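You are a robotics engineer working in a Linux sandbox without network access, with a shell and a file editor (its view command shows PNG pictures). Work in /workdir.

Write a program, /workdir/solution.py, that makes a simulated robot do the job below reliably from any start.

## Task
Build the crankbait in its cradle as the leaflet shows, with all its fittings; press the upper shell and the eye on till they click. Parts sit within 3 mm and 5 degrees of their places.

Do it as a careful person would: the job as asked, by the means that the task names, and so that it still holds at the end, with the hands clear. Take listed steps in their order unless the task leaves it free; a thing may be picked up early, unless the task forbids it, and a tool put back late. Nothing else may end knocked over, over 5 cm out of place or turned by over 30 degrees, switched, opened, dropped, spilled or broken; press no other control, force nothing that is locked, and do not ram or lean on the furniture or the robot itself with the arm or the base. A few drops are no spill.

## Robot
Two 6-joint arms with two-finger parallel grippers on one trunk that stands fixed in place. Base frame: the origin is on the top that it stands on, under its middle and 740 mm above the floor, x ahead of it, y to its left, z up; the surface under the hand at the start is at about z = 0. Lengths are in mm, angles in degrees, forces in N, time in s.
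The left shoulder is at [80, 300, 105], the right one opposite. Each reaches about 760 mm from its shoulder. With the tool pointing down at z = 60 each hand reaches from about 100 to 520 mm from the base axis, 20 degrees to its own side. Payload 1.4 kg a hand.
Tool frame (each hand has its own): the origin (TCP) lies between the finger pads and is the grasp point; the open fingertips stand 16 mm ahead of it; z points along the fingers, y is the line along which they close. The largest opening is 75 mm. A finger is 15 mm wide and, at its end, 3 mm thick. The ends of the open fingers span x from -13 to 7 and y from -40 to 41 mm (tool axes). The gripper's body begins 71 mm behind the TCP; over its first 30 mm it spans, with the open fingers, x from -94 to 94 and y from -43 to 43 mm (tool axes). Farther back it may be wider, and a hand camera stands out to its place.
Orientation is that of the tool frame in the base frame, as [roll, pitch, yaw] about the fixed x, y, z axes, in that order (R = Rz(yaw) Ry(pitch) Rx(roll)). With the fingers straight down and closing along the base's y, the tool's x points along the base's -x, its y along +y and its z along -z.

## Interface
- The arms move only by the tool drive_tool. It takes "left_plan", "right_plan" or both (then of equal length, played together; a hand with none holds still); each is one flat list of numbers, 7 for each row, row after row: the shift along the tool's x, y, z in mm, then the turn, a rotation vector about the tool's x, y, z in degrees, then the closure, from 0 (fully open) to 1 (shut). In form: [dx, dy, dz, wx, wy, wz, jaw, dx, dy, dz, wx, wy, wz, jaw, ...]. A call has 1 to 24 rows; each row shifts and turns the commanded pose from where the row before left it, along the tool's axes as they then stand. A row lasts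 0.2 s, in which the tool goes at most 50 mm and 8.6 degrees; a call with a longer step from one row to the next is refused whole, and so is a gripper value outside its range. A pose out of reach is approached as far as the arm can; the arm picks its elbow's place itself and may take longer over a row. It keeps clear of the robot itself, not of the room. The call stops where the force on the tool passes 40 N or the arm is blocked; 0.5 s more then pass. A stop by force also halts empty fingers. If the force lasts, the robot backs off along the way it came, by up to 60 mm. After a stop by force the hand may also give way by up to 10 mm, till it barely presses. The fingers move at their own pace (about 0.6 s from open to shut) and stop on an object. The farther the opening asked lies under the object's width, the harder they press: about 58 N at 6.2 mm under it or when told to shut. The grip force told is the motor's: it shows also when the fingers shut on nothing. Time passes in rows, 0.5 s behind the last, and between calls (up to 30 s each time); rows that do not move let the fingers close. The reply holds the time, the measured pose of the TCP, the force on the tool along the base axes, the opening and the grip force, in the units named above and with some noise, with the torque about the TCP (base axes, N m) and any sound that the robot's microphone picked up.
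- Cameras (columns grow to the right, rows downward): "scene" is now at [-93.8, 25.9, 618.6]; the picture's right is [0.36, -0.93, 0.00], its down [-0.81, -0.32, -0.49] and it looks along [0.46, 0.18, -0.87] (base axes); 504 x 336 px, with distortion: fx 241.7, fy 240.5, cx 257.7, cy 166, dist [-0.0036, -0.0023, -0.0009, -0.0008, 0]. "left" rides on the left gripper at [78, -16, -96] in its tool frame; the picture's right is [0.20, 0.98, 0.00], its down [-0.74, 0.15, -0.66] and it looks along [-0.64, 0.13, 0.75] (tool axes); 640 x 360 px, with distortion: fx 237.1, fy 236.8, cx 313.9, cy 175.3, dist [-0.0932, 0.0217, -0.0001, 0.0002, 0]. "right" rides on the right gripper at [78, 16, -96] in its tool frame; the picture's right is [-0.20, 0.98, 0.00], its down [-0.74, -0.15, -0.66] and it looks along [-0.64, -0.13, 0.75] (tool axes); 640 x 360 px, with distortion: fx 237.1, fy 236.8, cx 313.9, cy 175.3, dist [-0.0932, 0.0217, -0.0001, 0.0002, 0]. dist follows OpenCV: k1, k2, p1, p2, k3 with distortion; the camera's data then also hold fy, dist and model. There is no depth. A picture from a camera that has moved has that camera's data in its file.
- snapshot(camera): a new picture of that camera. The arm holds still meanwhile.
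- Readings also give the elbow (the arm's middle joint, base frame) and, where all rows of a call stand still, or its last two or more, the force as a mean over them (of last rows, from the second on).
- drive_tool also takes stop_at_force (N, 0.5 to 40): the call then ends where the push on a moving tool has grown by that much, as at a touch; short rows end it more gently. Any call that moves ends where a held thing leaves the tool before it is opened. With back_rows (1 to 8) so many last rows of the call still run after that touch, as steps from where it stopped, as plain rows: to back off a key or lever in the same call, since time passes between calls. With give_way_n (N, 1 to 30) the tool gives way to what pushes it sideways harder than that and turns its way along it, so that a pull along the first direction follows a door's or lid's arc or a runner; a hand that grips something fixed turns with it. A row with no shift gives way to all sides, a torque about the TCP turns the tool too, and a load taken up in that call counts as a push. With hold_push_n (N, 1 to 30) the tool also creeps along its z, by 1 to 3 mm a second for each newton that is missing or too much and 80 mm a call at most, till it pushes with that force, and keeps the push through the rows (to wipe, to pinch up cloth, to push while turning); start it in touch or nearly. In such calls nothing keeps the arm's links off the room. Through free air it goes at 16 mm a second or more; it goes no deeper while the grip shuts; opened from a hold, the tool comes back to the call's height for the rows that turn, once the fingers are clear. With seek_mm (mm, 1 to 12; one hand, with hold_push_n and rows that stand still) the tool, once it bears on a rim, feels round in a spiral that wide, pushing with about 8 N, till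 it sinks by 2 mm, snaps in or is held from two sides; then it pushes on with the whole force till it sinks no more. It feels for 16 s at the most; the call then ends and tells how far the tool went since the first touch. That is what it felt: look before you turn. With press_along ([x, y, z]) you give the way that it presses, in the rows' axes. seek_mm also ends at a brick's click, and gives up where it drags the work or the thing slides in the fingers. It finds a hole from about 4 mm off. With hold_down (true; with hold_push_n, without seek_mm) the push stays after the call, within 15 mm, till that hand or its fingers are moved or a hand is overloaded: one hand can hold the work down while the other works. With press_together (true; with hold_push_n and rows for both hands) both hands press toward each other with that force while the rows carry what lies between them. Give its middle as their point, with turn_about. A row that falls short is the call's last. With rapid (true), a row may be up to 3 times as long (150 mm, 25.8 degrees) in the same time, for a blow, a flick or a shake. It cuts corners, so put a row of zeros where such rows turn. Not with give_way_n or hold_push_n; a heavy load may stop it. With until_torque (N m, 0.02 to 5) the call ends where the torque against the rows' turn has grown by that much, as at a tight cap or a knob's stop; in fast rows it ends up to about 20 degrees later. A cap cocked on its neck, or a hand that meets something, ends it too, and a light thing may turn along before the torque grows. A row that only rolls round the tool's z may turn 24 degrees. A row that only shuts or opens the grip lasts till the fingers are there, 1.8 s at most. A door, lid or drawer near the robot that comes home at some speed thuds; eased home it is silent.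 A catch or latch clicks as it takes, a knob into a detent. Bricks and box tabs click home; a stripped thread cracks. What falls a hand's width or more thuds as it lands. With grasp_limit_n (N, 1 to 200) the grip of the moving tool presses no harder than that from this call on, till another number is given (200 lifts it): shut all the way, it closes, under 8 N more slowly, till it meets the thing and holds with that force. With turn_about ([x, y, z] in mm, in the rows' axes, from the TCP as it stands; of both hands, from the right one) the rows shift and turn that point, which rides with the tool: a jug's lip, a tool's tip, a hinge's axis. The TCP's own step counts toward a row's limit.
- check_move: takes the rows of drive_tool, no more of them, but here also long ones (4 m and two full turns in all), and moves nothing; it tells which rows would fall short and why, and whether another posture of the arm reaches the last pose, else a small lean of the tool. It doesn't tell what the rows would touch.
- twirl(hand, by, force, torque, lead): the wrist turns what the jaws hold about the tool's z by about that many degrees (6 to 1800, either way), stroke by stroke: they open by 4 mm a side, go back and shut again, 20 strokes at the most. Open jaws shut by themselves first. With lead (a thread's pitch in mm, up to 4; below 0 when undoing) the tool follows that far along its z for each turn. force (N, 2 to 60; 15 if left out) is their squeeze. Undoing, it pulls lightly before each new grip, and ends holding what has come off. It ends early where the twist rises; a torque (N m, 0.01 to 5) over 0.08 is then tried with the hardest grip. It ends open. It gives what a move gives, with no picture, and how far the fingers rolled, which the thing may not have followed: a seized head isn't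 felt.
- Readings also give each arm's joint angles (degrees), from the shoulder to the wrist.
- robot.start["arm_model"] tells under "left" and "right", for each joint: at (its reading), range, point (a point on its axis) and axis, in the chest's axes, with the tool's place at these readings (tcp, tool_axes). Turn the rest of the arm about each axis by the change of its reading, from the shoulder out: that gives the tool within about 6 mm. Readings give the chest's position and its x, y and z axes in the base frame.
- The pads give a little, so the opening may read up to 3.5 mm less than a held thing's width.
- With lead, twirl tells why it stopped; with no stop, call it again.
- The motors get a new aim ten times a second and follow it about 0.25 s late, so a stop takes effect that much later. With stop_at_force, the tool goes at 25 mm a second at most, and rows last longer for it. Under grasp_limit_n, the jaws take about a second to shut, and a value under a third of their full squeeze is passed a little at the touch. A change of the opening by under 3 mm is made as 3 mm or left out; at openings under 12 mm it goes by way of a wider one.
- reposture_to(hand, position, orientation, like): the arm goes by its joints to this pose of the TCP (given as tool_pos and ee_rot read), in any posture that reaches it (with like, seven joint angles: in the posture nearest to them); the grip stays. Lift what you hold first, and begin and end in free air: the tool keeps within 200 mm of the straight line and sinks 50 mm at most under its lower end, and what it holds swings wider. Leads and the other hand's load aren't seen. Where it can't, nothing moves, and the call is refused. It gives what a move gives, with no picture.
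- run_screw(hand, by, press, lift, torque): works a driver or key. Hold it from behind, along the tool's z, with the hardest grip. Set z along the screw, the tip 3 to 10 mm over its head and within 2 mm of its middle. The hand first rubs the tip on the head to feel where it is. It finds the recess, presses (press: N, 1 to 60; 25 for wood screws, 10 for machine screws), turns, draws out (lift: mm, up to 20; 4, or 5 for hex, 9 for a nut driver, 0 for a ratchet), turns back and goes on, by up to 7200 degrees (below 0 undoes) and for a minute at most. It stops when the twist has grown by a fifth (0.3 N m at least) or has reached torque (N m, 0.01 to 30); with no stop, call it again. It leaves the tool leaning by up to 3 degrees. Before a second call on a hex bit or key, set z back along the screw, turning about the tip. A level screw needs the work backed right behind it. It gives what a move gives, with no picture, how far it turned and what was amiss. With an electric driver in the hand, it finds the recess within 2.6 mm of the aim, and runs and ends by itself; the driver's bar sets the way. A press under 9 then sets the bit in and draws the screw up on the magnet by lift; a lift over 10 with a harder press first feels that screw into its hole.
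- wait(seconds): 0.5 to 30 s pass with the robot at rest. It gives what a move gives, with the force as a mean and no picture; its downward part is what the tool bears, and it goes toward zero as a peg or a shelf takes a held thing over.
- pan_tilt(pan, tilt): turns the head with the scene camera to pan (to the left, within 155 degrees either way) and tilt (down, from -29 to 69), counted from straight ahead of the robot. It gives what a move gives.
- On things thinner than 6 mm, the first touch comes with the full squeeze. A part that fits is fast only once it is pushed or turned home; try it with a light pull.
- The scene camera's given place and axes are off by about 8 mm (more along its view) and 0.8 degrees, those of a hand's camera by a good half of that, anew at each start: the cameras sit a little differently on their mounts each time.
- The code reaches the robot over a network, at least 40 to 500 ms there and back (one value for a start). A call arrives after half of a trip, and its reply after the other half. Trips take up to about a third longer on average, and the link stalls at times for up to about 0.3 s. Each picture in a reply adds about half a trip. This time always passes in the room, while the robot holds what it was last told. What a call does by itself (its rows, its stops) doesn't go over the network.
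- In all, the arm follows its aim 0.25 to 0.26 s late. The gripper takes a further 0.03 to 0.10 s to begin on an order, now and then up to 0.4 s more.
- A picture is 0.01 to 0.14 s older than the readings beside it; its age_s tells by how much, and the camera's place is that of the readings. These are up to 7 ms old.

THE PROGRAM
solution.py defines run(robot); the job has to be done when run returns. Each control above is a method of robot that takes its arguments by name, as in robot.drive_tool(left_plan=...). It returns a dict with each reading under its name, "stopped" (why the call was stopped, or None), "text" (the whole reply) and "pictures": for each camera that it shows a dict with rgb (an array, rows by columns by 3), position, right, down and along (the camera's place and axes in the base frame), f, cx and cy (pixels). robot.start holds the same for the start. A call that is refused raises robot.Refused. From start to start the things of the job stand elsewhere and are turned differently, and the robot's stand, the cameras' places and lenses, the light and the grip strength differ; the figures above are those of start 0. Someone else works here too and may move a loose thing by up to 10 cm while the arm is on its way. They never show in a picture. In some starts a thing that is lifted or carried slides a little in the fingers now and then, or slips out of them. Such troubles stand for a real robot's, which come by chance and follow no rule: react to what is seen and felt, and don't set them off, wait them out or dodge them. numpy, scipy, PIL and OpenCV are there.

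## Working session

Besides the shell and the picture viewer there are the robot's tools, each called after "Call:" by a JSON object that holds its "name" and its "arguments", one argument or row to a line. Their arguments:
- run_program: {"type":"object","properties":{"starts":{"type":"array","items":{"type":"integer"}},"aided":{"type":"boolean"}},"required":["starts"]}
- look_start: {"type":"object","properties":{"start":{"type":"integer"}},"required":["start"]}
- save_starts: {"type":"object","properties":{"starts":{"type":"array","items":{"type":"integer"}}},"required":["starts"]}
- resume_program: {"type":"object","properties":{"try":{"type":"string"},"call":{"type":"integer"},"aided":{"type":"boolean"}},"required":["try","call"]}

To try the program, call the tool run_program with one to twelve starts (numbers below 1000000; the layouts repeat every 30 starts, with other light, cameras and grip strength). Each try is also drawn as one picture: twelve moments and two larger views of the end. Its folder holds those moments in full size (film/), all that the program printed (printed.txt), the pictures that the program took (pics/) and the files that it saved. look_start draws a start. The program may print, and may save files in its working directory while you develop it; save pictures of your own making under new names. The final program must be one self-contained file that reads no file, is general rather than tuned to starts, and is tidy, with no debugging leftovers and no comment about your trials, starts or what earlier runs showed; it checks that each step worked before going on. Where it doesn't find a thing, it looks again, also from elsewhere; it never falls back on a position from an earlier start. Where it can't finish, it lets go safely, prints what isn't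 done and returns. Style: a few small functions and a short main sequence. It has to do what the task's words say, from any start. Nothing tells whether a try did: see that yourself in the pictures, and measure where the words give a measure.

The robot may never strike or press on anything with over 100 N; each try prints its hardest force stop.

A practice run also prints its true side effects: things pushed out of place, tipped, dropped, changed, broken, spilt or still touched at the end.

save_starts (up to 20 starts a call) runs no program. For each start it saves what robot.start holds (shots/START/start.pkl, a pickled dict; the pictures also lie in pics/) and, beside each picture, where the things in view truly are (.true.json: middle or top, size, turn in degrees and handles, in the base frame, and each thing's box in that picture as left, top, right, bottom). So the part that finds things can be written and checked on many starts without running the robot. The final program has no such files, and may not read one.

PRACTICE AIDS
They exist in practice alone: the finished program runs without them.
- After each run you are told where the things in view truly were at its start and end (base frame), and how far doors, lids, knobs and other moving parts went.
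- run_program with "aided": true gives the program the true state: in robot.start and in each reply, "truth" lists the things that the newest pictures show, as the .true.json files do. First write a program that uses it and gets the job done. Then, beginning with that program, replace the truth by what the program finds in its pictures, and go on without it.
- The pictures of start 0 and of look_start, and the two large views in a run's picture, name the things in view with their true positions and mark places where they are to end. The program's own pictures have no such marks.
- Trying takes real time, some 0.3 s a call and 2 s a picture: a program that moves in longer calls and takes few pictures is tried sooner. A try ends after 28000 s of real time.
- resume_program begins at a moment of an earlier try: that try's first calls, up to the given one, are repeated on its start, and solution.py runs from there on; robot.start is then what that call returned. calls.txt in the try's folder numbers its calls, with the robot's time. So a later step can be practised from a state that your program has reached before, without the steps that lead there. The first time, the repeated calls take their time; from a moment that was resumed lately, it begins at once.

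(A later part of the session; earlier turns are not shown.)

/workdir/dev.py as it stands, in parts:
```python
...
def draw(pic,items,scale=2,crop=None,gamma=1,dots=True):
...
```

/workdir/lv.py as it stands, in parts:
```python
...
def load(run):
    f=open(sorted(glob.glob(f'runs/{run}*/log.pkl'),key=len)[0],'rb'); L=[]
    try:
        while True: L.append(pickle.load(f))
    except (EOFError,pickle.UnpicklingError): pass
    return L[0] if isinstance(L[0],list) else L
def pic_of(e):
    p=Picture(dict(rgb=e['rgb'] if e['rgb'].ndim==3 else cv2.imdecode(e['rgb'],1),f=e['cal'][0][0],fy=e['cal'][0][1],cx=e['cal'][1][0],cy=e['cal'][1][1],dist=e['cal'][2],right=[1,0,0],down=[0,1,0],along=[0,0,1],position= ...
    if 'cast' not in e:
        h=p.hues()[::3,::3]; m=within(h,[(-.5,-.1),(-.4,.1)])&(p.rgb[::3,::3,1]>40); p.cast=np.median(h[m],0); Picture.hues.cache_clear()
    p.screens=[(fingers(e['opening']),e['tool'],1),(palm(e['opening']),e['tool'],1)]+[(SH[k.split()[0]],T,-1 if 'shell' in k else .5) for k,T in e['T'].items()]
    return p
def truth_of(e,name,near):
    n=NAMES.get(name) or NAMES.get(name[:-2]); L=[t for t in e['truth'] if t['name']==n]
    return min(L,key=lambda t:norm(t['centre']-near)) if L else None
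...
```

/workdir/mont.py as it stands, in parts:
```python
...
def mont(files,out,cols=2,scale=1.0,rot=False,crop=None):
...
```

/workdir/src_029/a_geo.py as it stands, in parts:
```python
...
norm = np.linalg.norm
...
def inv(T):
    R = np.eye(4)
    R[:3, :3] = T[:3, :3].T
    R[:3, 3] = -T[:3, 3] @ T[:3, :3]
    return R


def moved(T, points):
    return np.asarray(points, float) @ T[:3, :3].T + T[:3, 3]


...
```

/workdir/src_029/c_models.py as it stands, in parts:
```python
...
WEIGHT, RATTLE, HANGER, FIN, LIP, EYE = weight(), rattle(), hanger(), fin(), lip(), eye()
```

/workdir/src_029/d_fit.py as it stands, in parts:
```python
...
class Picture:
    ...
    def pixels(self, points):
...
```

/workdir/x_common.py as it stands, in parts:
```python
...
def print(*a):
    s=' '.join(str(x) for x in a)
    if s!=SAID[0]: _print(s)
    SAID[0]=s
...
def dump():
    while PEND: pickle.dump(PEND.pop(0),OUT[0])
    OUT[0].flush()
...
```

```bash
cd /workdir && cat src/c_models.py | sed -n 1,151p; cat lv.py; cat x8.py x_common.py | head -150
```

```text
# ---------------------------------------------------------------- the things

ANY, LIGHTER, DARKER = (0, 0, 0), (1, 1, 1), (-1, -1, -1)
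# A colour is a range of log(red / green) and of log(blue / green), both counted from the mat's.
MAT, WOOD = [(-.08, .075), (-.09, .06)], [(.3, .56), (-.36, -.02)]
GREY, CREAM, GREEN = [(.13, .28), (.1, .25)], [(.15, .3), (-.05, .09)], [(-.6, .5), (-1.6, -.38)]
BRASS, YELLOW = [(.1, .8), (-2, -.45)], [(.2, .65), (-2.5, -.5)]
ORANGE, RED = [(.5, 1.4), (-1.4, .05)], [(.75, 2), (-.22, .3)]
COLOURS = [[(-9., 9.), (-9., 9.)], MAT, WOOD, GREY, CREAM, GREEN, BRASS, YELLOW, ORANGE, RED]
FLANK = np.array([(-80, 3), (-77, 8), (-70, 14.5), (-58, 21), (-42, 25.5), (-25, 27), (-5, 26.5),
                  (17, 23.6), (38, 19.6), (58, 15.2), (80, 10)])
OUTLINE = np.vstack([FLANK * (1, -1), FLANK[::-1]])
POCKETS = [(-30, 2, 7.6), (-7, 2, 7.6), (15, 4, 6.1), (36, 3, 6.1)]
RECESSES = [(-19, -16.9), (24, -12.4)]
SLIT = at(-52.4, -9.3, 0, 225)
SOCKET = (-60.5, 4)


def half_width(x):
    return np.interp(x, *FLANK.T)


def belly(x0, x1):
    return [(x, -half_width(x)) for x in (x0, *(x for x in FLANK[:, 0] if x0 < x < x1), x1)]


def lower_shell():
    """Origin in the middle of the flat face; x toward the tail, the belly at -y."""
    rim = [(-80, 3), *belly(-80, -63.5)], [*belly(-60.5, -21.5)]
    for (x, y), end in zip(RECESSES, (21.5, 80)):
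        rim[1].extend((x + u, y + v) for u, v in [(-2.5, -3.5), (-8.5, -3.5), (-8.5, 3.5),
                                                  (8.5, 3.5), (8.5, -3.5), (2.5, -3.5)])
        rim[1].extend(belly(x + 2.5, end))
    tail = [(80, 3.5), (71.5, 3.5), (71.5, 7), (64.5, 7)]
    rim[1].extend([*np.array(tail) * (1, -1), *tail[::-1], *FLANK[::-1]])
    slit = moved(SLIT, level([(11, -1.75), (0, -1.75), (0, 1.75), (11, 1.75)], 0))
    lines = [level(r, 0) for r in rim] + [slit] + [closed(circle(*p)[::-1], 0) for p in POCKETS]
    pegs = [prism(circle(x, y, 2.5, 8), 0, 5) for x, y in [(-48, 11), (54, 0)]]
    return Shape(CREAM, [prism(OUTLINE, -14, 0), *pegs], lines=[(line, (-.6, -.6, -1)) for line in lines], gap=1.5)


def upper_shell():
    """Origin in the middle of the flat face, which lies downward."""
    body = np.vstack([prism(OUTLINE, 0, 7.6), level(OUTLINE * (.996, .972), 11.5), level(OUTLINE * (.96, .885), 14)])
    lines = [(closed(circle(*SOCKET, 6.5, 24), 14), (-.5, 1, -.5))]
    for x in -28 + 18.1 * np.arange(6):
        y = .8 * half_width(x)
        lines += [(level([(x + 3, -6), (x + 1.9, 0), (x + 1.9 + .098 * y, y)], 14), (.3, 1, 0)),
                  (level([(x - 1 - .156 * y, y), (x - 1, 0), (x + 1.1, -6)], 14), (.3, 1, 0))]
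    return Shape(GREEN, [body], ANY, lines, gap=2)


def cradle():
    """Origin on the table under the shell's middle."""
    pins = [prism(circle(x, y, 4, 12), 10, 18) for x, y in
            [(-84.5, 0), (-40, 30.5), (-40, -30.5), (48, 22.2), (48, -22.2)]]
    lines = [(closed(box(-112, 135.5, -49, 49), 10), (-1, 0, -.6)), (closed(OUTLINE, 10), ANY)]
    return Shape(GREY, [*pins, prism(box(80.7, 111, -5, 5), 10, 21)], LIGHTER, lines, 2.5,
                 [prism(box(-113, 137, -50, 50), 0, 10)])


def board():
    """The board of the fittings; origin on the table under its middle."""
    rings = [prism(circle(x, 70, radius, 24), 12.3, 16.4)
             for x, radius in [(-68, 12), (-22, 12), (24, 10.5), (68, 10.5)]]
    slab = prism(box(-90, 90, -100, 100), 0, 12)
    rails, peg = prism(box(-67, -37, 0, 12), 12, 18), prism(circle(45, 10, 4), 12, 18)
    rim = closed(box(-89.5, 89.5, -99.5, 99.5), 11.7), (-1, 0, 0)
    return Shape(WOOD, rings, (1, .5, 0), [rim], 2.5, [slab, rails, peg])


def hanger():
    """Origin under the middle of the T head; the ring lies toward -y."""
    turns = np.radians(np.linspace(-19, -341, 18))
    ring = np.c_[6.1 * np.sin(turns), 6.1 * np.cos(turns) - 17.5]
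    rim = [*ring, (2, -3), (8, -3), (8, 3), (-8, 3), (-8, -3), (-2, -3)]
    solids = [prism(p, 0, 2.5) for p in (box(-8, 8, -3, 3), box(-2, 2, -13, 0), ring)]
    lines = closed(rim, 2.5), closed(circle(0, -17.5, 3.5)[::-1], 2.5)
    shape = Shape(GREY, solids, lines=[(line, ANY) for line in lines], gap=.7)
    shape.least, shape.sure, shape.mirror = 80, .56, True
    return shape


def fin():
    """Origin under the front of the T head; the blade lies toward +x."""
    blades = [[(17, -side), (17, 8 * side), (45, 22 * side), (59, 22 * side), (49, 0)] for side in (1, -1)]
    return Shape(RED, [prism(p, 0, 3) for p in (box(0, 6, -6.5, 6.5), box(1, 18, -3, 3), *blades)], (-.7, 1, 0))


def lip():
    """Stands on edge; origin in the middle of the tab's end, the blade toward +x."""
    half = np.array([(15.3, 10.8), (21, 14), (40, 14), (46, 9.8), (48, 0)])
    plates = box(0, 17, -10.8, 10.8), [*half, *half * (1, -1)]
    creases = [(np.array([(x, -1.1, z * side), (x, 1.1, z * side)]), ANY)
               for x, z in [(0, 10.8), *half[1:]] for side in (1, -1)]
    return Shape(ORANGE, [prism(p, -1.4, 1.4)[:, [0, 2, 1]] for p in plates], (-1, 1.2, -.3), 2 * creases)


def eye():
    body = lathe((5.5, 0), (5.9, 1.2), (6, 4.5), (5.7, 7), (4.3, 8))
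    pupil, back = (closed(circle(0, 0, 3.3), 8), (1, 1, 0)), (closed(circle(0, 0, 5.5), 0), ANY)
    shape, loose = (Shape(YELLOW, [body], (-.2, -.5, 1), [pupil, back], gap=.7) for _ in range(2))
    shape.loose, loose.least = loose, 88
    return shape


def slug(radius, sides):
    """A slug's body, what shows of it in its pocket, and its ends; origin in the middle of its foot."""
    rim, top = circle(0, 0, radius - 1.13, sides), [(radius, 19), (radius - 1, 20)]
    body, sunk = lathe((radius - 1, 0), (radius, 1), *top), lathe((radius + .6, 10.5), *top)
    return [body], [sunk], [closed(rim, 20), closed(rim[::-1], 0)]


def weight():
    body, sunk, ends = slug(6.9, 24)
    shape = Shape(GREY, body, LIGHTER, [(end, (-.5, -.5, -1)) for end in ends], .8)
    shape.loose, shape.sunk = Steel(GREY, body, DARKER, gap=.8), Shape(GREY, sunk, LIGHTER, gap=.8)
    return shape


def rattle():
    (body, sunk, ends), tint = slug(5.5, 64), (-.25, 0, 1)
    shape, loose = (Brass(BRASS, body, tint, gap=.8, ends=ends) for _ in range(2))
    shape.loose, shape.sunk, loose.least = loose, Shape(BRASS, sunk, tint, gap=.8), 60
    return shape


def fingers(opening):
    """The two fingers, in the tool frame."""
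    cuts = [(16, 7, -4.5, 0, 0, 2.8), (-9, 6.4, -27, .8, 1.2, 7.7), (-30, 6.5, -47, 1.6, 2.4, 16.2)]
    solids = []
    for side in (1, -1):
        rings = [[(x, side * (opening / 2 + y), z) for x, y in [(near, a), (near, thick), (far, b), (far, b + 2)]]
                 for z, near, far, a, b, thick in cuts]
        solids += [rings[0] + rings[1], rings[1] + rings[2]]
    return Shape(None, solids, LIGHTER, gap=1.5)


def palm(opening):
    """What of the hand lies behind the fingertips and may stand in a picture."""
    cuts = [(-29, 7, -47, 16.5), (-55, 7, -60, 28), (-75, -4, -60, 28)]
    roots = [[(x, side * (opening / 2 + y), z) for z, near, far, thick in cuts
              for x, y in [(near, 0), (near, thick), (far, 1), (far, 8)]] for side in (1, -1)]
    return Shape(None, [*roots, prism(box(-94, -6, -50, 50), -130, -59)])


LOWER, UPPER, CRADLE, BOARD = lower_shell(), upper_shell(), cradle(), board()
RINGS = Shape(None, BOARD.solids, LIGHTER, gap=2)
WEIGHT, RATTLE, HANGER, FIN, LIP, EYE = weight(), rattle(), hanger(), fin(), lip(), eye()
"""lv.py run [first_call last_call] : list looks; with v: montage of crops about the fingertips; f: full frames"""
from dev import *
SH={'cradle':CRADLE,'board':BOARD,'lower':LOWER,'upper':UPPER,'weight':WEIGHT,'rattle':RATTLE,'hanger':HANGER,'lip':LIP,'fin':FIN,'eye':EYE}
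exec(open('x_truth.py').read()); WSUNK,RSUNK,WLOOSE,EYEL,RLOOSE=WEIGHT.sunk,RATTLE.sunk,WEIGHT.loose,EYE.loose,RATTLE.loose
def load(run):
    f=open(sorted(glob.glob(f'runs/{run}*/log.pkl'),key=len)[0],'rb'); L=[]
    try:
        while True: L.append(pickle.load(f))
    except (EOFError,pickle.UnpicklingError): pass
    return L[0] if isinstance(L[0],list) else L
def pic_of(e):
    p=Picture(dict(rgb=e['rgb'] if e['rgb'].ndim==3 else cv2.imdecode(e['rgb'],1),f=e['cal'][0][0],fy=e['cal'][0][1],cx=e['cal'][1][0],cy=e['cal'][1][1],dist=e['cal'][2],right=[1,0,0],down=[0,1,0],along=[0,0,1],position=[0,0,0]),e['camera'],e.get('cast',(0,0)))
    if 'cast' not in e:
        h=p.hues()[::3,::3]; m=within(h,[(-.5,-.1),(-.4,.1)])&(p.rgb[::3,::3,1]>40); p.cast=np.median(h[m],0); Picture.hues.cache_clear()
    p.screens=[(fingers(e['opening']),e['tool'],1),(palm(e['opening']),e['tool'],1)]+[(SH[k.split()[0]],T,-1 if 'shell' in k else .5) for k,T in e['T'].items()]
    return p
def truth_of(e,name,near):
    n=NAMES.get(name) or NAMES.get(name[:-2]); L=[t for t in e['truth'] if t['name']==n]
    return min(L,key=lambda t:norm(t['centre']-near)) if L else None
if __name__=='__main__':
    L=load(sys.argv[1]); a,b=int(sys.argv[2]),int(sys.argv[3]); mode=sys.argv[4] if len(sys.argv)>4 else ''; ims=[]
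    for e in L:
        if not a<=e['n']<=b: continue
        if e['kind']=='note': print('  >>',e['text']); continue
        if e['kind']!='look':
            if 'c' in mode and e['kind']!='snapshot':
                r=e['r']; side='left' if 'left_plan' in e['kw'] or e['kw'].get('hand')=='left' else 'right'; print('     #%d'%e['n'],e['kind'],side,len(e['kw'].get(side+'_plan',[]))//7,'t',r['clock'],r[side+'_tool_pos'],'F',r[side+'_contact_force'],'open',r[side+'_opening'],r[side+'_grasp_force'],r['stopped'] or '')
            continue
        fits=[f for f in e['fits'] if f[0] and {'EYEL':'EYE','WLOOSE':'WEIGHT','WSUNK':'WEIGHT','RSUNK':'RATTLE','RLOOSE':'RATTLE'}.get(f[0][0],f[0][0]).lower()==e['tag'].split(' ')[0]]; txt=''
        if fits:
            f=fits[-1]; t=truth_of(e,e['tag'],f[1][:3,3]); txt='fit %s y%.1f t%.1f s%.2f n%d'%(f[1][:3,3].round(1),yaw_of(f[1]),tilt_of(f[1]),f[2],f[3])
            if t: txt+=' true %s y%d t%d'%([int(x) for x in t['centre']],t['yaw'],t['tilt'])
        if 'q' not in mode: print('#%d'%e['n'],e['tag'],e['where'],e['side'][0],'tip',moved(e['tool'],[1,0,16]).round(1),'o%.1f F%.1f'%(e['opening'],e['push']),''.join(s[0] for s in e['seen']),txt)
        if 'v' in mode or 'f' in mode:
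            p=pic_of(e); last={}
            for f in e['fits']:
                if f[0] and f[2]>.2: last[f[0][0]]=f[1]
            items=[(globals()[k],T) for k,T in last.items()] if 'n' not in mode else []
            if 'f' in mode: im=draw(p,items,1)
            else:
                c=p.pixels(fits[-1][1][:3,3]) if fits and 'p' in mode else p.pixels(moved(e['tool'],[0,0,22])); im=draw(p,items,1 if 'w' in mode else 2,(c,*((400,280) if 'w' in mode else (200,140))),.8)
            cv2.putText(im,'%d %s'%(e['n'],e['where'].split('<')[0]),(3,14),0,.5,(0,255,255),1); ims.append(im)
    if ims:
        if os.path.exists('v/a.png'): os.remove('v/a.png')
        mont(ims,'v/a.png',2 if 'f' in mode else 4 if len(ims)>6 else 3)
CAP=850


import pickle, time, traceback, sys
np.set_printoptions(precision=1,suppress=True,linewidth=200)
CAP=900; TAG=['']; PEND=[]; OUT=[]; SAID=['']
_print=print
def print(*a):
    s=' '.join(str(x) for x in a)
    if s!=SAID[0]: _print(s)
    SAID[0]=s
def log(e,keep=False):
    if not OUT: OUT.append(open('log.pkl','wb'))
    PEND.append(e)
    while len(PEND)>12: pickle.dump(PEND.pop(0),OUT[0])
    OUT[0].flush()
def dump():
    while PEND: pickle.dump(PEND.pop(0),OUT[0])
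    OUT[0].flush()
class Cap(Exception): pass
class Spy:
    """counts calls, keeps texts and truth"""
    def __init__(s,robot,n=0): s.robot,s.start,s.n,s.truth,s.Refused=robot,robot.start,n,[],robot.Refused
    def __getattr__(s,name):
        if name.startswith('__'): raise AttributeError(name)
        def call(**kw):
            if s.n>=CAP: raise Cap()
            r=getattr(s.robot,name)(**kw); s.n+=1
            if name=='snapshot': s.truth=r.get('truth') or []
            else: s.last=r
            log(dict(kind=name,n=s.n,tag=TAG[0],kw=kw,where=sys._getframe(2).f_code.co_name+'<'+sys._getframe(3).f_code.co_name,r={k:v for k,v in r.items() if k not in('pictures','truth')}))
            if r.get('stopped') or 'heard' in r['text']: print('  #%d'%s.n,str(r.get('stopped') or '')[17:60],*[l[:50] for l in r['text'].split('\n') if 'heard' in l])
            return r
        return call
def note_(bench,text): log(dict(kind='note',n=bench.robot.n,tag=TAG[0],text=text))
_look=Bench.look
def _logged(bench,arm):
    p=_look(bench,arm)
    e=dict(kind='look',n=bench.robot.n,tag=TAG[0],where=sys._getframe(1).f_code.co_name+'<'+sys._getframe(2).f_code.co_name+'<'+sys._getframe(3).f_code.co_name,side=arm.side,rgb=cv2.imencode('.png',p.rgb)[1],cal=(p.focal,p.centre,p.lens),cast=p.cast,camera=p.camera,tool=arm.T,q=arm.q,aim=arm.aim+arm.trim,opening=arm.opening,push=bench.robot.last[arm.side+'_contact_force'][2],
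        T={t.name:t.T for t in bench.known()},seen=[t.name for t in bench.things if t.seen],truth=bench.robot.truth,fits=[],grip=arm.load.grip.T if arm.load else None)
    log(e); p.fits=e['fits']; return p
Bench.look=_logged
_locate=locate; _fit=fit
WSUNK,RSUNK,WLOOSE,EYEL,RLOOSE=WEIGHT.sunk,RATTLE.sunk,WEIGHT.loose,EYE.loose,RATTLE.loose
def note(picture,shape,f,guess):
    if hasattr(picture,'fits'): picture.fits.append(([k for k,v in globals().items() if v is shape][:1],f.T,f.score,f.count,guess))
    return f
def locate(picture,shape,guesses,cov,*a,**k): return note(picture,shape,_locate(picture,shape,guesses,cov,*a,**k),guesses[0])
def fit(views,T,*a,**k):
    f=_fit(views,T,*a,**k)
    return note(*views[-1],f,T) if sys._getframe(1).f_code.co_name in('track','seated') else f
_advance=advance; _run=run
def advance(bench,part):
    if TAG[0]!=part.name: _print('#%d'%bench.robot.n,part.name,end='; ')
    TAG[0]=part.name; _advance(bench,part)
def spied(name,show):
    f=globals()[name]
    def g(bench,*a):
        r=f(bench,*a); t=show(r,*a); note_(bench,name+' '+t)
        if r is not None and not r: _print(name[:4]+'-',end=' ')
        return r
    globals()[name]=g
for _n in('hook_in','work_in'): spied(_n,lambda r,arm,part,seat,*_: '%s %s q %s'%(bool(r),seat.T[:3,:3].T@seat.miss(),arm.q.round()))
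spied('seated',lambda r,part: str(r)); spied('press',lambda r,part,spot: '%s %s'%(r,spot))
spied('set_down',lambda r,*a: _print('aside',end=' ') or '')
def run(robot):
    robot=Spy(robot); log(dict(kind='start',n=-1,tag='',start=robot.start))
    try: _run(robot)
    except Cap: print('cap')
    except Exception: print(traceback.format_exc()[-700:])
spied('rake',lambda r,*a: _print('rake',end=' ') or '')
spied('let_down',lambda r,*a: _print('let_down',end=' ') or '')
```

```bash
cd /workdir && cat > t30.py <<'EOF'
from lv import *
np.set_printoptions(precision=1)
rows=[]
for d in sorted(glob.glob('runs/02[56789]_start*')):
    try: L=load(d[5:])
    except Exception: continue
    cur=[]
    for i,e in enumerate(L):
        if e['tag'].startswith('hanger') and e['kind']=='look' and 'seated' in e['where']:
            f=[f for f in e['fits'] if f[0] and f[0][0]=='HANGER']
            cur.append((e,f[-1] if f else None))
        if e['tag'].startswith('hanger') and e['kind']=='note' and e['text'].startswith('seated'):
            es=[c for c in cur if c[1] is not None]
            if es:
                e2,f=es[-1]
                t=truth_of(e2,e['tag'],f[4][:3,3])
                dist=norm(t['centre'][:2]-moved(f[4],HANGER.middle)[:2]) if t else -1
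                print(d[5:],e['tag'][-1],e['text'][7:],e2['n'],[round(c[1][2],2) for c in es],f[3],(inv(f[4])@f[1])[:3,3],'true d%.0f z%d t%d'%(dist,t['centre'][2],t['tilt']) if t else 'none')
                rows.append((d[5:],e['tag'],e['text'],[c[0] for c in cur],f,t))
            cur=[]
pickle.dump(rows,open('hseat.pkl','wb'))
EOF
python t30.py | sed 's/np.float64//g' | head -170
```

```text
025_start30 1 True 363 [(0.83)] 332 [ 0.1 -0.1  0.9] true d8 z22 t0
025_start30 2 True 388 [(0.82)] 332 [-0.   0.6  0.2] true d8 z22 t0
025_start31 1 True 300 [(0.93)] 332 [0.5 0.6 0.5] true d2 z22 t0
025_start31 2 True 323 [(0.94)] 332 [0.6 0.5 0.2] true d2 z22 t0
025_start32 1 True 330 [(0.72)] 332 [1.2 0.4 0.8] true d5 z22 t0
025_start32 2 True 355 [(0.66)] 332 [-0.2  0.2  1. ] true d4 z22 t0
025_start33 1 True 308 [(0.87)] 332 [0.1 0.5 0.1] true d12 z22 t0
025_start33 2 True 331 [(0.96)] 332 [0.8 0.6 0.2] true d12 z22 t0
025_start36 1 True 625 [(0.94)] 332 [0.6 0.8 0.5] true d6 z22 t0
025_start36 2 True 651 [(0.81)] 332 [-0.   0.3  1.1] true d8 z22 t0
025_start40 1 True 373 [(0.88)] 332 [0.8 0.4 0.9] true d11 z22 t0
025_start40 2 True 402 [(0.86)] 332 [0.7 0.4 0.1] true d10 z22 t0
025_start41 1 True 296 [(0.71)] 332 [ 0.9  0.8 -0.1] true d7 z22 t0
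025_start41 2 True 320 [(0.84)] 332 [-0.4 -0.1 -0.2] true d7 z22 t0
025_start43 1 True 421 [(0.75)] 332 [ 0.   0.  -0.2] true d8 z22 t0
025_start43 2 True 444 [(0.84)] 332 [0.6 0.5 0.3] true d8 z22 t0
025_start49 1 True 380 [(0.98)] 332 [0.5 0.8 0.6] true d5 z22 t0
025_start49 2 True 428 [(0.94)] 332 [0.4 0.9 0.5] true d6 z22 t0
025_start54 1 True 280 [(0.73)] 332 [0.5 0.6 1.1] true d5 z22 t0
025_start54 2 True 309 [(0.8)] 332 [0.6 0.6 0.9] true d5 z22 t0
025_start56 1 True 276 [(0.81)] 332 [-0.3  0.2  1.4] true d3 z22 t0
025_start56 2 True 300 [(0.88)] 332 [0.5 0.6 0.7] true d2 z22 t0
026_start34 1 True 373 [(0.86)] 332 [0.9 0.5 0.5] true d4 z22 t0
026_start34 2 True 400 [(0.73)] 332 [0.5 0.3 1.4] true d4 z22 t0
026_start38 1 True 283 [(0.77)] 332 [0.6 0.8 0.9] true d13 z22 t0
026_start38 2 True 312 [(0.69), (0.7)] 498 [-0.1  0.7  0.8] true d12 z22 t0
026_start39 1 True 279 [(0.91)] 332 [0.6 0.3 0.2] true d8 z22 t0
026_start39 2 True 304 [(0.93)] 332 [0.6 0.3 0.1] true d8 z22 t0
026_start44 1 True 285 [(0.89)] 332 [0.5 0.5 0.4] true d4 z22 t0
026_start44 2 True 311 [(0.94)] 332 [0.5 0.6 0.3] true d6 z22 t0
026_start45 1 True 323 [(0.77)] 332 [0.8 0.9 1. ] true d5 z22 t0
026_start46 1 True 333 [(0.74)] 332 [0.8 0.3 0.3] true d6 z22 t0
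026_start46 2 True 356 [(0.81)] 332 [0.5 0.8 1.4] true d7 z22 t0
026_start48 1 True 304 [(0.8)] 332 [0.6 0.4 0.5] true d3 z22 t0
026_start48 2 True 353 [(0.85)] 332 [0.3 0.7 0.5] true d4 z22 t0
026_start52 1 True 276 [(0.91)] 332 [0.7 0.6 0.1] true d5 z22 t0
026_start52 2 True 301 [(0.84)] 332 [0.3 0.6 0.8] true d5 z22 t0
026_start66 1 True 271 [(0.82)] 332 [-0.   0.1  0.6] true d4 z22 t0
026_start66 2 True 300 [(0.87)] 332 [0.1 0.6 0.5] true d4 z22 t0
026_start73 1 True 403 [(0.83)] 332 [0.7 0.5 0.6] true d8 z22 t0
026_start73 2 True 427 [(0.77)] 332 [ 0.7  0.3 -0.3] true d9 z22 t0
026_start73 1 True 559 [(0.91)] 332 [0.6 0.5 0.4] true d7 z22 t0
026_start73 2 True 563 [(0.85)] 332 [0.8 0.5 0.4] true d8 z22 t0
026_start77 1 True 280 [(0.86)] 332 [-0.1  0.2  1.3] true d2 z22 t0
026_start77 2 True 305 [(0.71)] 332 [0.4 0.6 2.6] true d3 z22 t0
026_start79 1 True 297 [(0.77)] 332 [0.7 0.5 0.9] true d5 z22 t0
026_start79 2 True 329 [(0.8)] 332 [0.  0.7 0.6] true d5 z22 t0
027_start102 1 True 301 [(0.81)] 332 [-0.2 -0.2  1.2] true d1 z22 t0
027_start102 2 True 328 [(0.78)] 332 [0.4 0.6 1.1] true d1 z22 t0
027_start102 1 True 599 [(0.76)] 332 [0.6 0.3 0.7] true d1 z22 t0
027_start102 2 True 605 [(0.77), (0.76)] 498 [0.6 0.6 0.1] true d2 z22 t0
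027_start105 1 True 308 [(0.74)] 332 [0.1 0.2 1.3] true d4 z22 t0
027_start105 2 True 335 [(0.71)] 332 [-0.4  0.7  0.5] true d5 z22 t0
027_start106 1 True 298 [(0.75)] 332 [-0.4  0.5  0.8] true d6 z22 t0
027_start106 2 True 333 [(0.78)] 332 [-0.1  0.8  1.3] true d6 z22 t0
027_start111 1 True 396 [(0.84)] 332 [ 0.2 -0.   0.1] true d9 z22 t0
027_start111 2 True 421 [(0.85), (0.87)] 498 [ 0.1  0.5 -0.6] true d9 z22 t0
027_start113 1 True 273 [(0.81)] 332 [-0.  -0.1  1.5] true d13 z22 t0
027_start113 2 True 312 [(0.86)] 332 [ 0.4  0.7 -0.1] true d15 z22 t0
027_start115 1 True 286 [(0.74)] 332 [-0.2  0.6  1. ] true d8 z22 t0
027_start115 2 True 312 [(0.82)] 332 [-0.1  0.6  0.8] true d8 z22 t0
027_start117 1 True 386 [(0.91)] 332 [ 0.5  0.5 -0. ] true d6 z22 t0
027_start117 2 True 410 [(0.92)] 332 [-0.4 -0.2  0. ] true d6 z22 t0
027_start118 1 True 355 [(0.68)] 332 [-0.   0.1  0.9] true d10 z22 t0
027_start118 2 True 383 [(0.75)] 332 [-0.  -0.2  1.1] true d8 z22 t0
027_start119 1 True 306 [(0.74)] 332 [ 0.1 -0.1  0.9] true d3 z22 t0
027_start119 2 True 336 [(0.67)] 332 [ 0.3 -0.   1.1] true d3 z22 t0
027_start95 1 True 321 [(0.79)] 332 [-0.2  0.1  1. ] true d3 z22 t0
027_start95 2 True 371 [(0.91)] 332 [0.8 0.7 0.7] true d3 z22 t0
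027_start97 1 True 394 [(0.78)] 332 [-0.1  0.2 -0.8] true d7 z22 t0
027_start97 2 True 421 [(0.79)] 332 [-0.9  0.5  0.5] true d8 z22 t0
027_start98 1 True 398 [(0.67)] 332 [-0.1  0.5  0.5] true d13 z22 t0
027_start98 2 True 426 [(0.77), (0.78)] 498 [0.1 0.4 0.2] true d13 z22 t0
028_start120 1 True 338 [(0.87)] 332 [0.7 0.5 0.5] true d7 z22 t0
028_start120 2 True 365 [(0.83)] 332 [0.7 0.6 0.4] true d8 z22 t0
028_start121 1 True 278 [(0.8)] 332 [ 0.1 -0.1  0.2] true d2 z22 t0
028_start121 2 True 305 [(0.84)] 332 [ 0.9  0.4 -0.4] true d2 z22 t0
028_start122 1 True 288 [(0.75)] 332 [-0.1  0.2  0.8] true d5 z22 t0
028_start122 2 True 314 [(0.72)] 332 [-0.1  0.1  1.1] true d4 z22 t0
028_start123 1 True 320 [(0.88)] 332 [0.  0.6 0. ] true d12 z22 t0
028_start123 2 True 345 [(0.9)] 332 [0.4 0.7 0.1] true d12 z22 t0
028_start127 1 True 323 [(0.84)] 332 [0.3 0.7 2.1] true d8 z22 t0
028_start127 2 True 348 [(0.91)] 332 [0.9 0.7 0.2] true d8 z22 t0
028_start130 1 False 352 [(0.54), (0.64)] 491 [-0.3  0.8  0.2] true d11 z22 t0
028_start130 1 True 360 [(0.72)] 332 [-0.2  0.   1.1] true d11 z22 t0
028_start130 2 True 390 [(0.63)] 332 [0.3 0.4 0. ] true d11 z22 t0
028_start131 1 True 414 [(0.81)] 332 [0.8 0.5 0.5] true d6 z22 t0
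028_start131 2 True 463 [(0.9)] 332 [0.8 0.9 0.4] true d6 z22 t0
028_start132 1 True 356 [(0.97)] 332 [0.5 0.5 0.1] true d2 z22 t0
028_start132 2 True 383 [(0.82)] 332 [0.4 0.6 0. ] true d2 z22 t0
028_start133 1 True 374 [(0.84)] 332 [ 0.5  0.6 -0.1] true d8 z22 t0
028_start133 2 True 400 [(0.77)] 332 [ 0.7  0.6 -0.3] true d9 z22 t0
028_start135 1 True 284 [(0.8)] 332 [0.1 0.9 0.9] true d5 z22 t0
028_start135 2 True 311 [(0.81)] 332 [0.4 0.8 0.6] true d5 z22 t0
028_start144 1 True 274 [(0.73)] 332 [0.  0.2 0.9] true d6 z22 t0
028_start144 2 True 300 [(0.77)] 332 [0.6 0.7 0.7] true d6 z22 t0
028_start146 1 True 282 [(0.83)] 332 [0.4 0.3 0.4] true d2 z22 t0
028_start146 2 True 307 [(0.84)] 332 [0.  0.3 0.9] true d3 z22 t0
029_start127 1 True 303 [(0.85), (0.84)] 498 [0.9 0.5 0.3] true d8 z22 t0
029_start127 2 True 387 [(0.76), (0.82)] 498 [0.6 0.7 0.5] true d8 z22 t0
029_start131 1 False 398 [(0.54), (0.55)] 498 [-0.2  0.2  1. ] true d10 z22 t94
029_start131 1 False 445 [(0.58), (0.59)] 498 [ 0.2 -0.5  0.8] true d10 z22 t94
029_start131 1 True 489 [(0.62)] 332 [ 0.2 -0.   1. ] true d10 z22 t94
029_start131 2 True 529 [(0.92)] 332 [0.5 1.  1.2] true d6 z22 t0
029_start154 1 True 343 [(0.8)] 332 [-0.1 -0.   1.4] true d4 z22 t0
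029_start154 2 True 375 [(0.86)] 332 [0.7 0.5 0.4] true d5 z22 t0
029_start156 1 True 321 [(0.88)] 332 [0.5 0.7 0.6] true d1 z22 t0
029_start156 2 True 344 [(0.94)] 332 [0.5 0.8 0.9] true d2 z22 t0
029_start156 1 True 501 [(0.86)] 332 [-0.   0.7  1.7] true d9 z22 t0
029_start156 2 True 507 [(0.75), (0.91)] 498 [0.7 0.6 0.2] true d9 z22 t0
029_start159 1 True 272 [(0.82)] 332 [ 0.5 -0.1  0. ] true d4 z22 t0
029_start159 2 True 302 [(0.9)] 332 [0.9 0.4 0.4] true d5 z22 t0
029_start164 1 True 371 [(0.88)] 332 [0.5 0.6 0.6] true d5 z22 t0
029_start164 2 True 398 [(0.83)] 332 [0.  0.3 0.2] true d6 z22 t0
029_start167 1 True 292 [(0.9)] 332 [0.5 0.7 0.1] true d3 z22 t0
029_start167 2 True 318 [(0.93)] 332 [-0.3  0.5  0.1] true d4 z22 t0
029_start168 1 True 321 [(0.68)] 332 [0.1 0.1 1.3] true d3 z22 t0
029_start168 2 True 345 [(0.75)] 332 [-0.3  0.3  0.5] true d3 z22 t0
029_start169 1 True 318 [(0.72)] 332 [0.7 0.5 0.9] true d5 z22 t0
029_start169 2 True 373 [(0.88)] 332 [0.7 0.6 0.2] true d6 z22 t0
029_start172 1 True 330 [(0.81)] 332 [0.1 0.7 1.5] true d5 z22 t0
029_start172 2 True 364 [(0.89)] 332 [0.4 0.5 0.3] true d5 z22 t0
029_start173 1 True 281 [(0.82)] 332 [-0.  -0.1  1.1] true d14 z22 t0
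029_start173 2 True 318 [(0.82)] 332 [-0.8  0.1  0.2] true d15 z22 t0
029_start179 1 True 309 [(0.72)] 332 [-0.   0.1  0.8] true d3 z22 t0
029_start179 2 True 337 [(0.9)] 332 [0.5 0.6 0.1] true d4 z22 t0
```

```bash
cd /workdir && cat src/d_fit.py
```

```text
# ---------------------------------------------------------------- fitting shapes to pictures

GLARE = 5


class Picture:
    """A picture, where its camera stood, and what stands in the way in it."""

    def __init__(self, data, camera=None, cast=(0, 0)):
        self.rgb = data['rgb']
        self.focal = np.array([data['f'], data.get('fy', data['f'])])
        self.centre = np.array([data['cx'], data['cy']])
        self.lens = np.array(data.get('dist', np.zeros(5)), float)
        self.size = np.array(self.rgb.shape[1::-1])
        told = frame([data['right'], data['down'], data['along']], data['position'])
        self.camera = told if camera is None else camera
        self.cast, self.screens, self.above = cast, [], None

    @functools.lru_cache(2)
    def hues(self):
        """Each pixel's colour, counted from the cast: the colour in which its camera shows the mat."""
        red, green, blue = cv2.split(np.log(cv2.GaussianBlur(np.float32(self.rgb), (0, 0), .7) + 8))
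        hue = cv2.merge([red - green, blue - green]) - np.float32(self.cast)
        hue[self.rgb[..., 1] > 238] = GLARE
        return hue

    @functools.lru_cache(4)
    def image(self, kind, soft=0):
        """The image to look for edges in: softened by so much, or else in linear light.

        Steel is told by its hue alone, and what is glossy and yellow gets its colour back where it glares.
        """
        image = np.float32(self.rgb)
        if kind == 'steel':
            image[:] = np.interp(self.hues()[..., 1:], (0, .2), (180, 220))
        elif kind == 'glossy':
            glare = grown(np.interp(image[..., 1], (225, 242), (0, 1)), 1)
            image[..., 2] *= cv2.GaussianBlur(1 - glare, (0, 0), .7)
        return cv2.GaussianBlur(image, (0, 0), soft) if soft else cv2.pow(image / 255, 2.2)

    def likeness(self, shape, T, shifts=np.zeros((1, 2))):
        """The share of a shape that has its colour, at each shift.

        A tipped mirror has any, unless it is seen edge-on. So has what is glossy when it is seen head-on.
        The eye, lying face down, must show no trace of a pupil.
        """
        face_down, squarely = shape.colour is YELLOW and T[2, 2] < -.9, unit(self.eye - T[:3, 3]) @ T[:3, 2]
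        points = moved(T, level(circle(0, 0, 1.2), 0) if face_down else shape.facing(T[2, :3]).inner)
        uv = self.pixels(points[self.shows(points, but=shape)])
        if shape.mirror and tilt_of(T) > 25:
            return np.full(len(shifts), float(squarely > .6))
        glaring = min(squarely, T[2, 2]) > .95 if shape.colour is YELLOW else abs(squarely) > .975
        if shape.colour is None or len(uv) < 5 or glaring and shape.kind == 'glossy':
            return np.ones(len(shifts))
        return within(sample(self.hues(), uv[:, None] + shifts), shape.colour).mean(0) ** (8 if face_down else 1)

    @property
    def eye(self):
        return self.camera[:3, 3]

    def pixels(self, points):
        p = moved(inv(self.camera), points)
        depth = np.maximum(p[..., 2], 1e-3)
        x, y = np.clip(p[..., 0] / depth, -3, 3), np.clip(p[..., 1] / depth, -3, 3)
        k1, k2, p1, p2, _ = self.lens
        r = x * x + y * y
        grow = 1 + k1 * r + k2 * r * r
        return np.stack([x * grow + 2 * p1 * x * y + p2 * (r + 2 * x * x),
                         y * grow + 2 * p2 * x * y + p1 * (r + 2 * y * y)], -1) * self.focal + self.centre

    def rays(self, pixels):
        K = np.diag([*self.focal, 1.])
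        K[:2, 2] = self.centre
        flat = cv2.undistortPointsIter(np.array(pixels, float).reshape(-1, 1, 2), K, self.lens,
                                       None, None, (3, 30, 1e-6))[:, 0]
        return unit(np.c_[flat, np.ones(len(flat))] @ self.camera[:3, :3].T)

    def shows(self, points, but=None, border=4):
        """Which points are in the frame and behind none of the screens."""
        uv = self.pixels(points)
        seen = ((uv > border) & (uv < self.size - 1 - border)).all(1)
        for shape, T, margin in self.screens:
            if shape is not but:
                seen &= ~shape.hides(moved(inv(T), self.eye), moved(inv(T), points), margin)
        return seen

    def edges(self, shape, T):
        """A shape's visible edges: their points on it, pixels, normals and tints."""
        points, ways, tints = shape.facing(T[2, :3]).edges(moved(inv(T), self.eye))
        k = self.shows(moved(T, points), but=shape)
        uv = self.pixels(moved(T, points[k]))
        way = unit(self.pixels(moved(T, points[k] + .1 * ways[k])) - uv)
        return points[k], uv, np.c_[-way[:, 1], way[:, 0]], tints[k]


def within(hue, colour):
    """Which hues are of a colour; glare passes for that of a metal."""
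    glare = (colour in (GREY, BRASS)) & (abs(hue[..., 1] - GLARE) < 3)
    return (cv2.inRange(hue, *np.transpose(colour)) > 0) | glare


def grown(image, radius):
    return cv2.dilate(image, cv2.getStructuringElement(cv2.MORPH_ELLIPSE, (2 * radius + 1,) * 2))


def sample(image, uv, how=cv2.INTER_LINEAR):
    return cv2.remap(image, np.ascontiguousarray(uv, np.float32), None, how, borderMode=cv2.BORDER_REPLICATE)


def contrast(slope, tints):
    """The strength of colour slopes (edge, place, colour) of the kind that the tints ask."""
    strength, free = (slope @ np.float32(unit(tints))[..., None])[..., 0], ~tints.any(1)
    strength[free] = np.sqrt(slope[free] ** 2 @ np.ones(3, np.float32))
    return strength


def find_edges(image, uv, normals, tints, reach):
    """How far along each normal the edge truly lies, and how much to trust that."""
    s = np.arange(-reach - 3, reach + 3.01, .25)
    line = uv[:, None] + s[:, None] * normals[:, None]
    aside = normals[:, None, ::-1] * [.6, -.6]
    light = sum(sample(image, line + k * aside, cv2.INTER_CUBIC) for k in (-1, 0, 1)) / 3
    shade = np.maximum(light, 1e-6) ** (1 / 2.2) * 255
    strength = contrast(4 * gaussian_filter1d(shade, 2, axis=1, order=1), tints)
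    peak = (strength >= np.roll(strength, 1, 1)) & (strength >= np.roll(strength, -1, 1)) & (abs(s) <= reach)
    rank = np.sqrt(np.maximum(strength, 0)) * np.exp(-.7 * (s / reach) ** 2) * peak
    k, rows = rank.argmax(1), np.arange(len(uv))
    slope = gaussian_filter1d(light, 2, axis=1, order=1)
    inside = shade[rows, np.maximum(k - 8, 0)] + 10
    kind = np.where(tints.any(1)[:, None], tints / inside ** 1.2, slope[rows, k])
    slope = np.maximum(np.einsum('ijk,ik->ij', slope, kind), 0) + 1e-15
    offset = s[k]
    for _ in range(4):
        weight = slope * np.exp(-.5 * (s - offset[:, None]) ** 2)
        offset = weight @ s / weight.sum(1)
    trust = np.clip((strength[rows, k] - 2.5) / 8, 0, 1) * peak[rows, k] * (abs(offset - s[k]) < 1)
    glare = ((shade.min(2) > 250) & (abs(s - offset[:, None]) < 2)).any(1)
    return offset, trust * np.where(glare, .45, 1)


class Fit:
    """A pose, the share of the edges that bear it out, and how well it is known."""

    def __init__(self, T, score=0., count=0, cov=None):
        self.T, self.score, self.count, self.cov = T, score, count, cov


def best(fits):
    return max(fits, key=lambda found: found.score, default=Fit(None))


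def spread(*sigmas):
    return np.diag(np.square(np.array(sigmas, float)))


def upright(T, *sigmas):
    """A spread along the base's axes, told in the axes of a pose."""
    R = block_diag(T[:3, :3], T[:3, :3])
    return R.T @ spread(*sigmas) @ R


def fit(views, T, cov, reaches=(4, 3, 2, 1.5), prior=None):
    """Moves a pose till its shape's edges lie on those in the views (picture, shape).

    One more unknown for each view takes up that all edges may seem a little too far out.
    """
    prior = T if prior is None else prior
    blur, bleeds = views[0][1].blur, np.eye(len(views))
    firmness = np.linalg.inv(block_diag(cov, views[0][1].bleed ** 2 * bleeds))
    for reach in reaches:
        J, miss, trust = [np.zeros((0, len(firmness)))], [[]], [[]]
        for (picture, shape), bleed in zip(views, bleeds):
            points, uv, normals, tints = picture.edges(shape, T)
            if len(points):
                offset, weight = find_edges(picture.image(shape.kind), uv, normals, tints, reach + blur - 1)
                nudged = picture.pixels(moved(T, points[:, None] + .01 * np.eye(3)))
                pull = np.einsum('ijk,ik->ij', nudged - uv[:, None], normals) / .01
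                J.append(np.c_[pull, np.radians(np.cross(points, pull)), np.tile(bleed, (len(uv), 1))])
                miss.append(offset)
                trust.append(weight)
        J, miss, trust = np.vstack(J), np.concatenate(miss), np.concatenate(trust)
        off, change = np.r_[unstep(inv(prior) @ T), 0 * bleeds[0]], np.zeros(len(firmness))
        for width in blur * np.geomspace(reach, max(.3, reach / 5), 5):
            weight = trust / (1 + ((miss - J @ change) / width) ** 2) ** 2 / (.4 * blur ** 2) ** 2
            H = J.T @ (weight[:, None] * J) + firmness
            change = np.linalg.solve(H, J.T @ (weight * miss) - firmness @ off)
        T = T @ step(change[:6])
    agree = np.minimum(1, 2 * trust) * np.exp(-((miss - J @ change) / (.8 * blur)) ** 4)
    colour = min(1, 6 / blur ** 2 * max(picture.likeness(shape, T)[0] for picture, shape in views))
    return Fit(T, colour * agree.sum() / max(len(agree), views[0][1].least), len(agree), np.linalg.inv(H)[:6, :6])


def slide(picture, shape, T, reach):
    """The best shift of a shape across the picture, up to a reach in pixels: (score, pose)."""
    points, uv, normals, tints = picture.edges(shape, T)
    if len(points) < 10:
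        return 0., T
    k = np.linspace(0, len(points) - 1, min(len(points), 120)).astype(int)
    uv, normals, tints = uv[k], normals[k], tints[k]
    stride = 1 if reach < 16 else 2
    s = np.arange(-reach, reach + 1, stride)
    shifts = np.stack(np.meshgrid(s, s), -1).reshape(-1, 2)
    soft = picture.image(shape.kind, .5 + .6 * stride)
    outer, inner = (sample(soft, np.float32(uv + side * normals)[:, None] + np.float32(shifts)) for side in (1, -1))
    score = np.tanh(contrast(outer - inner, tints) / 14).mean(0) - .05 * (shifts ** 2).sum(1) / reach ** 2
    score += .8 * np.minimum(picture.likeness(shape, T, shifts), .25)
    a, b = picture.rays([uv.mean(0), uv.mean(0) + shifts[score.argmax()]])
    return score.max(), at(*picture.eye) @ turn(*np.degrees(np.cross(a, b))) @ at(*-picture.eye) @ T


def locate(picture, shape, guesses, cov, reach):
    """The best fit of a shape near any of the guessed poses, with a spread in its own axes or sigmas in the base's."""
    slid = sorted(((*slide(picture, shape, T, reach), T) for T in guesses), key=lambda s: -s[0])
    fits = [Fit(guesses[0], cov=np.eye(6))]
    for _, T, guess in slid[:3]:
        found = fit([(picture, shape)], T, cov if np.ndim(cov) == 2 else upright(guess, *cov), (6, 4, 3, 2, 1.5), guess)
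        if found.T[2, :3] @ guess[2, :3] > .93:
            fits.append(found)
    return best(fits)
```

```bash
cd /workdir && cat > t31.py <<'EOF'
from lv import *
rows=pickle.load(open('hseat.pkl','rb'))
ims=[]
for d,tag,txt,es,f,t in rows:
    if d=='029_start131' or f[2]<.7:
        for e in es[-2:]:
            p=pic_of(e); c=p.pixels(moved(f[4],[0,-10,0]))
            im=draw(p,[],3,(c,100,80),.8)
            cv2.putText(im,'%s %d %.2f'%(d[9:],e['n'],f[2]),(3,14),0,.5,(0,255,255),1); ims.append(im)
mont(ims[-20:],'v/a.png',5)
EOF
python t31.py; sed -n 1,112p src/b_shape.py
```

```text
# ---------------------------------------------------------------- shapes

def level(outline, z):
    return np.c_[np.array(outline, float), np.full(len(outline), z)]


def closed(outline, z):
    return level([*outline, outline[0]], z)


def prism(outline, low, high):
    return np.vstack([level(outline, low), level(outline, high)])


def box(x0, x1, y0, y1):
    return [(x0, y0), (x1, y0), (x1, y1), (x0, y1)]


def circle(x, y, radius, n=16):
    a = np.arange(n) * 2 * np.pi / n
    return np.c_[x + radius * np.cos(a), y + radius * np.sin(a)]


def lathe(*rings):
    return np.vstack([level(circle(0, 0, radius, 24), z) for radius, z in rings])


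def along(starts, ends, gap):
    """Points about a gap apart on the given segments, with their directions."""
    count = np.maximum(1, np.round(norm(ends - starts, axis=1) / gap)).astype(int)
    k = np.repeat(np.arange(len(count)), count)
    part = (np.arange(len(k)) - (np.cumsum(count) - count)[k] + .5) / count[k]
    return starts[k] + part[:, None] * (ends - starts)[k], unit(ends - starts)[k]


class Shape:
    """Convex solids, and lines drawn on them.

    A tint is the change of colour across an edge, from the inside outward or
    from the left of a line to its right; all zero if it may be any. Supports
    are further solids whose own edges are not looked for. Loose and sunk are the
    shapes that show of it on the table and in its seat.
    """
    blur, least, sure, mirror = 1, 15, .45, False

    def __init__(self, colour, solids, tint=None, lines=(), gap=1., supports=()):
        self.solids, self.supports = [np.array(s, float) for s in solids], list(supports)
        self.faces = [np.unique(ConvexHull(s).equations.round(6), axis=0) for s in self.solids]
        self.balls = [(s.mean(0), norm(s - s.mean(0), axis=1).max()) for s in self.solids]
        self.colour, self.tint, self.gap, self.loose, self.sunk = colour, tint, gap, self, self
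        self.kind = 'steel' if self.blur > 1 else 'glossy' if colour in (BRASS, YELLOW) else 'plain'
        self.bleed = .55 if colour in (GREY, BRASS) and gap < 1 else .15
        bulk = self.supports[:1] or self.solids
        inner = np.vstack([solid.mean(0) + k * (solid - solid.mean(0)) for solid in bulk for k in (.75, .45)])
        self.inner = inner[::len(inner) // 50 + 1]
        self.corners = np.vstack(self.solids + self.supports)
        self.middle, self.marks = (self.corners.min(0) + self.corners.max(0)) / 2, []
        for line, line_tint in lines:
            points, ways = along(line[:-1], line[1:], gap)
            self.marks.append((points, ways, np.tile(line_tint, (len(points), 1))))

    def hides(self, eye, points, margin=0., short=.6):
        """Which of the points have this shape between them and the eye."""
        hidden, rays = np.zeros(len(points), bool), points - eye
        length = norm(rays, axis=1)
        for faces, (centre, radius) in zip(self.faces, self.balls):
            toward = centre - eye
            near = toward @ toward - (rays @ toward / length) ** 2 < (radius + 2 * abs(margin)) ** 2
            if near.any():
                rate = rays[near] @ faces[:, :3].T + 1e-9
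                meet = (margin - faces[:, 3] - faces[:, :3] @ eye) / rate
                enter, leave = np.where(rate < 0, meet, 0).max(1), np.where(rate > 0, meet, np.inf).min(1)
                hidden[near] |= enter < np.minimum(leave, 1 - short / length[near])
        return hidden

    def facing(self, up):
        return self

    def edges(self, eye):
        """Points, directions and tints of the edges that show from the eye."""
        found = [(p[k], w[k], t[k]) for p, w, t in self.marks for k in [~self.hides(eye, p)]]
        for solid in self.solids if self.tint is not None else ():
            ahead = unit(solid.mean(0) - eye)
            side = unit(np.cross(ahead, [.31, .53, .79]))
            flat = (solid - eye) @ np.c_[side, np.cross(side, ahead)] / ((solid - eye) @ ahead)[:, None]
            rim = solid[cv2.convexHull(flat.astype(np.float32), returnPoints=False).ravel()]
            points, ways = along(rim, np.roll(rim, -1, 0), self.gap)
            outside = points + .3 * unit(np.cross(points - eye, ways))
            k = ~self.hides(eye, outside, short=-1000)
            found.append((points[k], ways[k], np.tile(self.tint, (k.sum(), 1))))
        return [np.vstack(column) for column in zip(*found)]


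class Steel(Shape):
    """A polished solid: its sides mirror the ground, and only what faces up shows grey, with a soft edge."""
    blur = 2

    def facing(self, up):
        heights = self.corners @ up
        return Shape(self.colour, [self.corners[heights > heights.max() - 4]], self.tint, gap=self.gap)


class Brass(Shape):
    """A polished slug: seen end-on, it mirrors the camera's light, and only that bright disc shows."""

    def __init__(self, *args, ends, **options):
        super().__init__(*args, **options)
        self.discs = Shape(None, self.solids, lines=[(end, (-1, -1, 0)) for end in ends])

    def edges(self, eye):
        return self.discs.edges(eye) if abs(unit(eye)[2]) > .975 else super().edges(eye)
```

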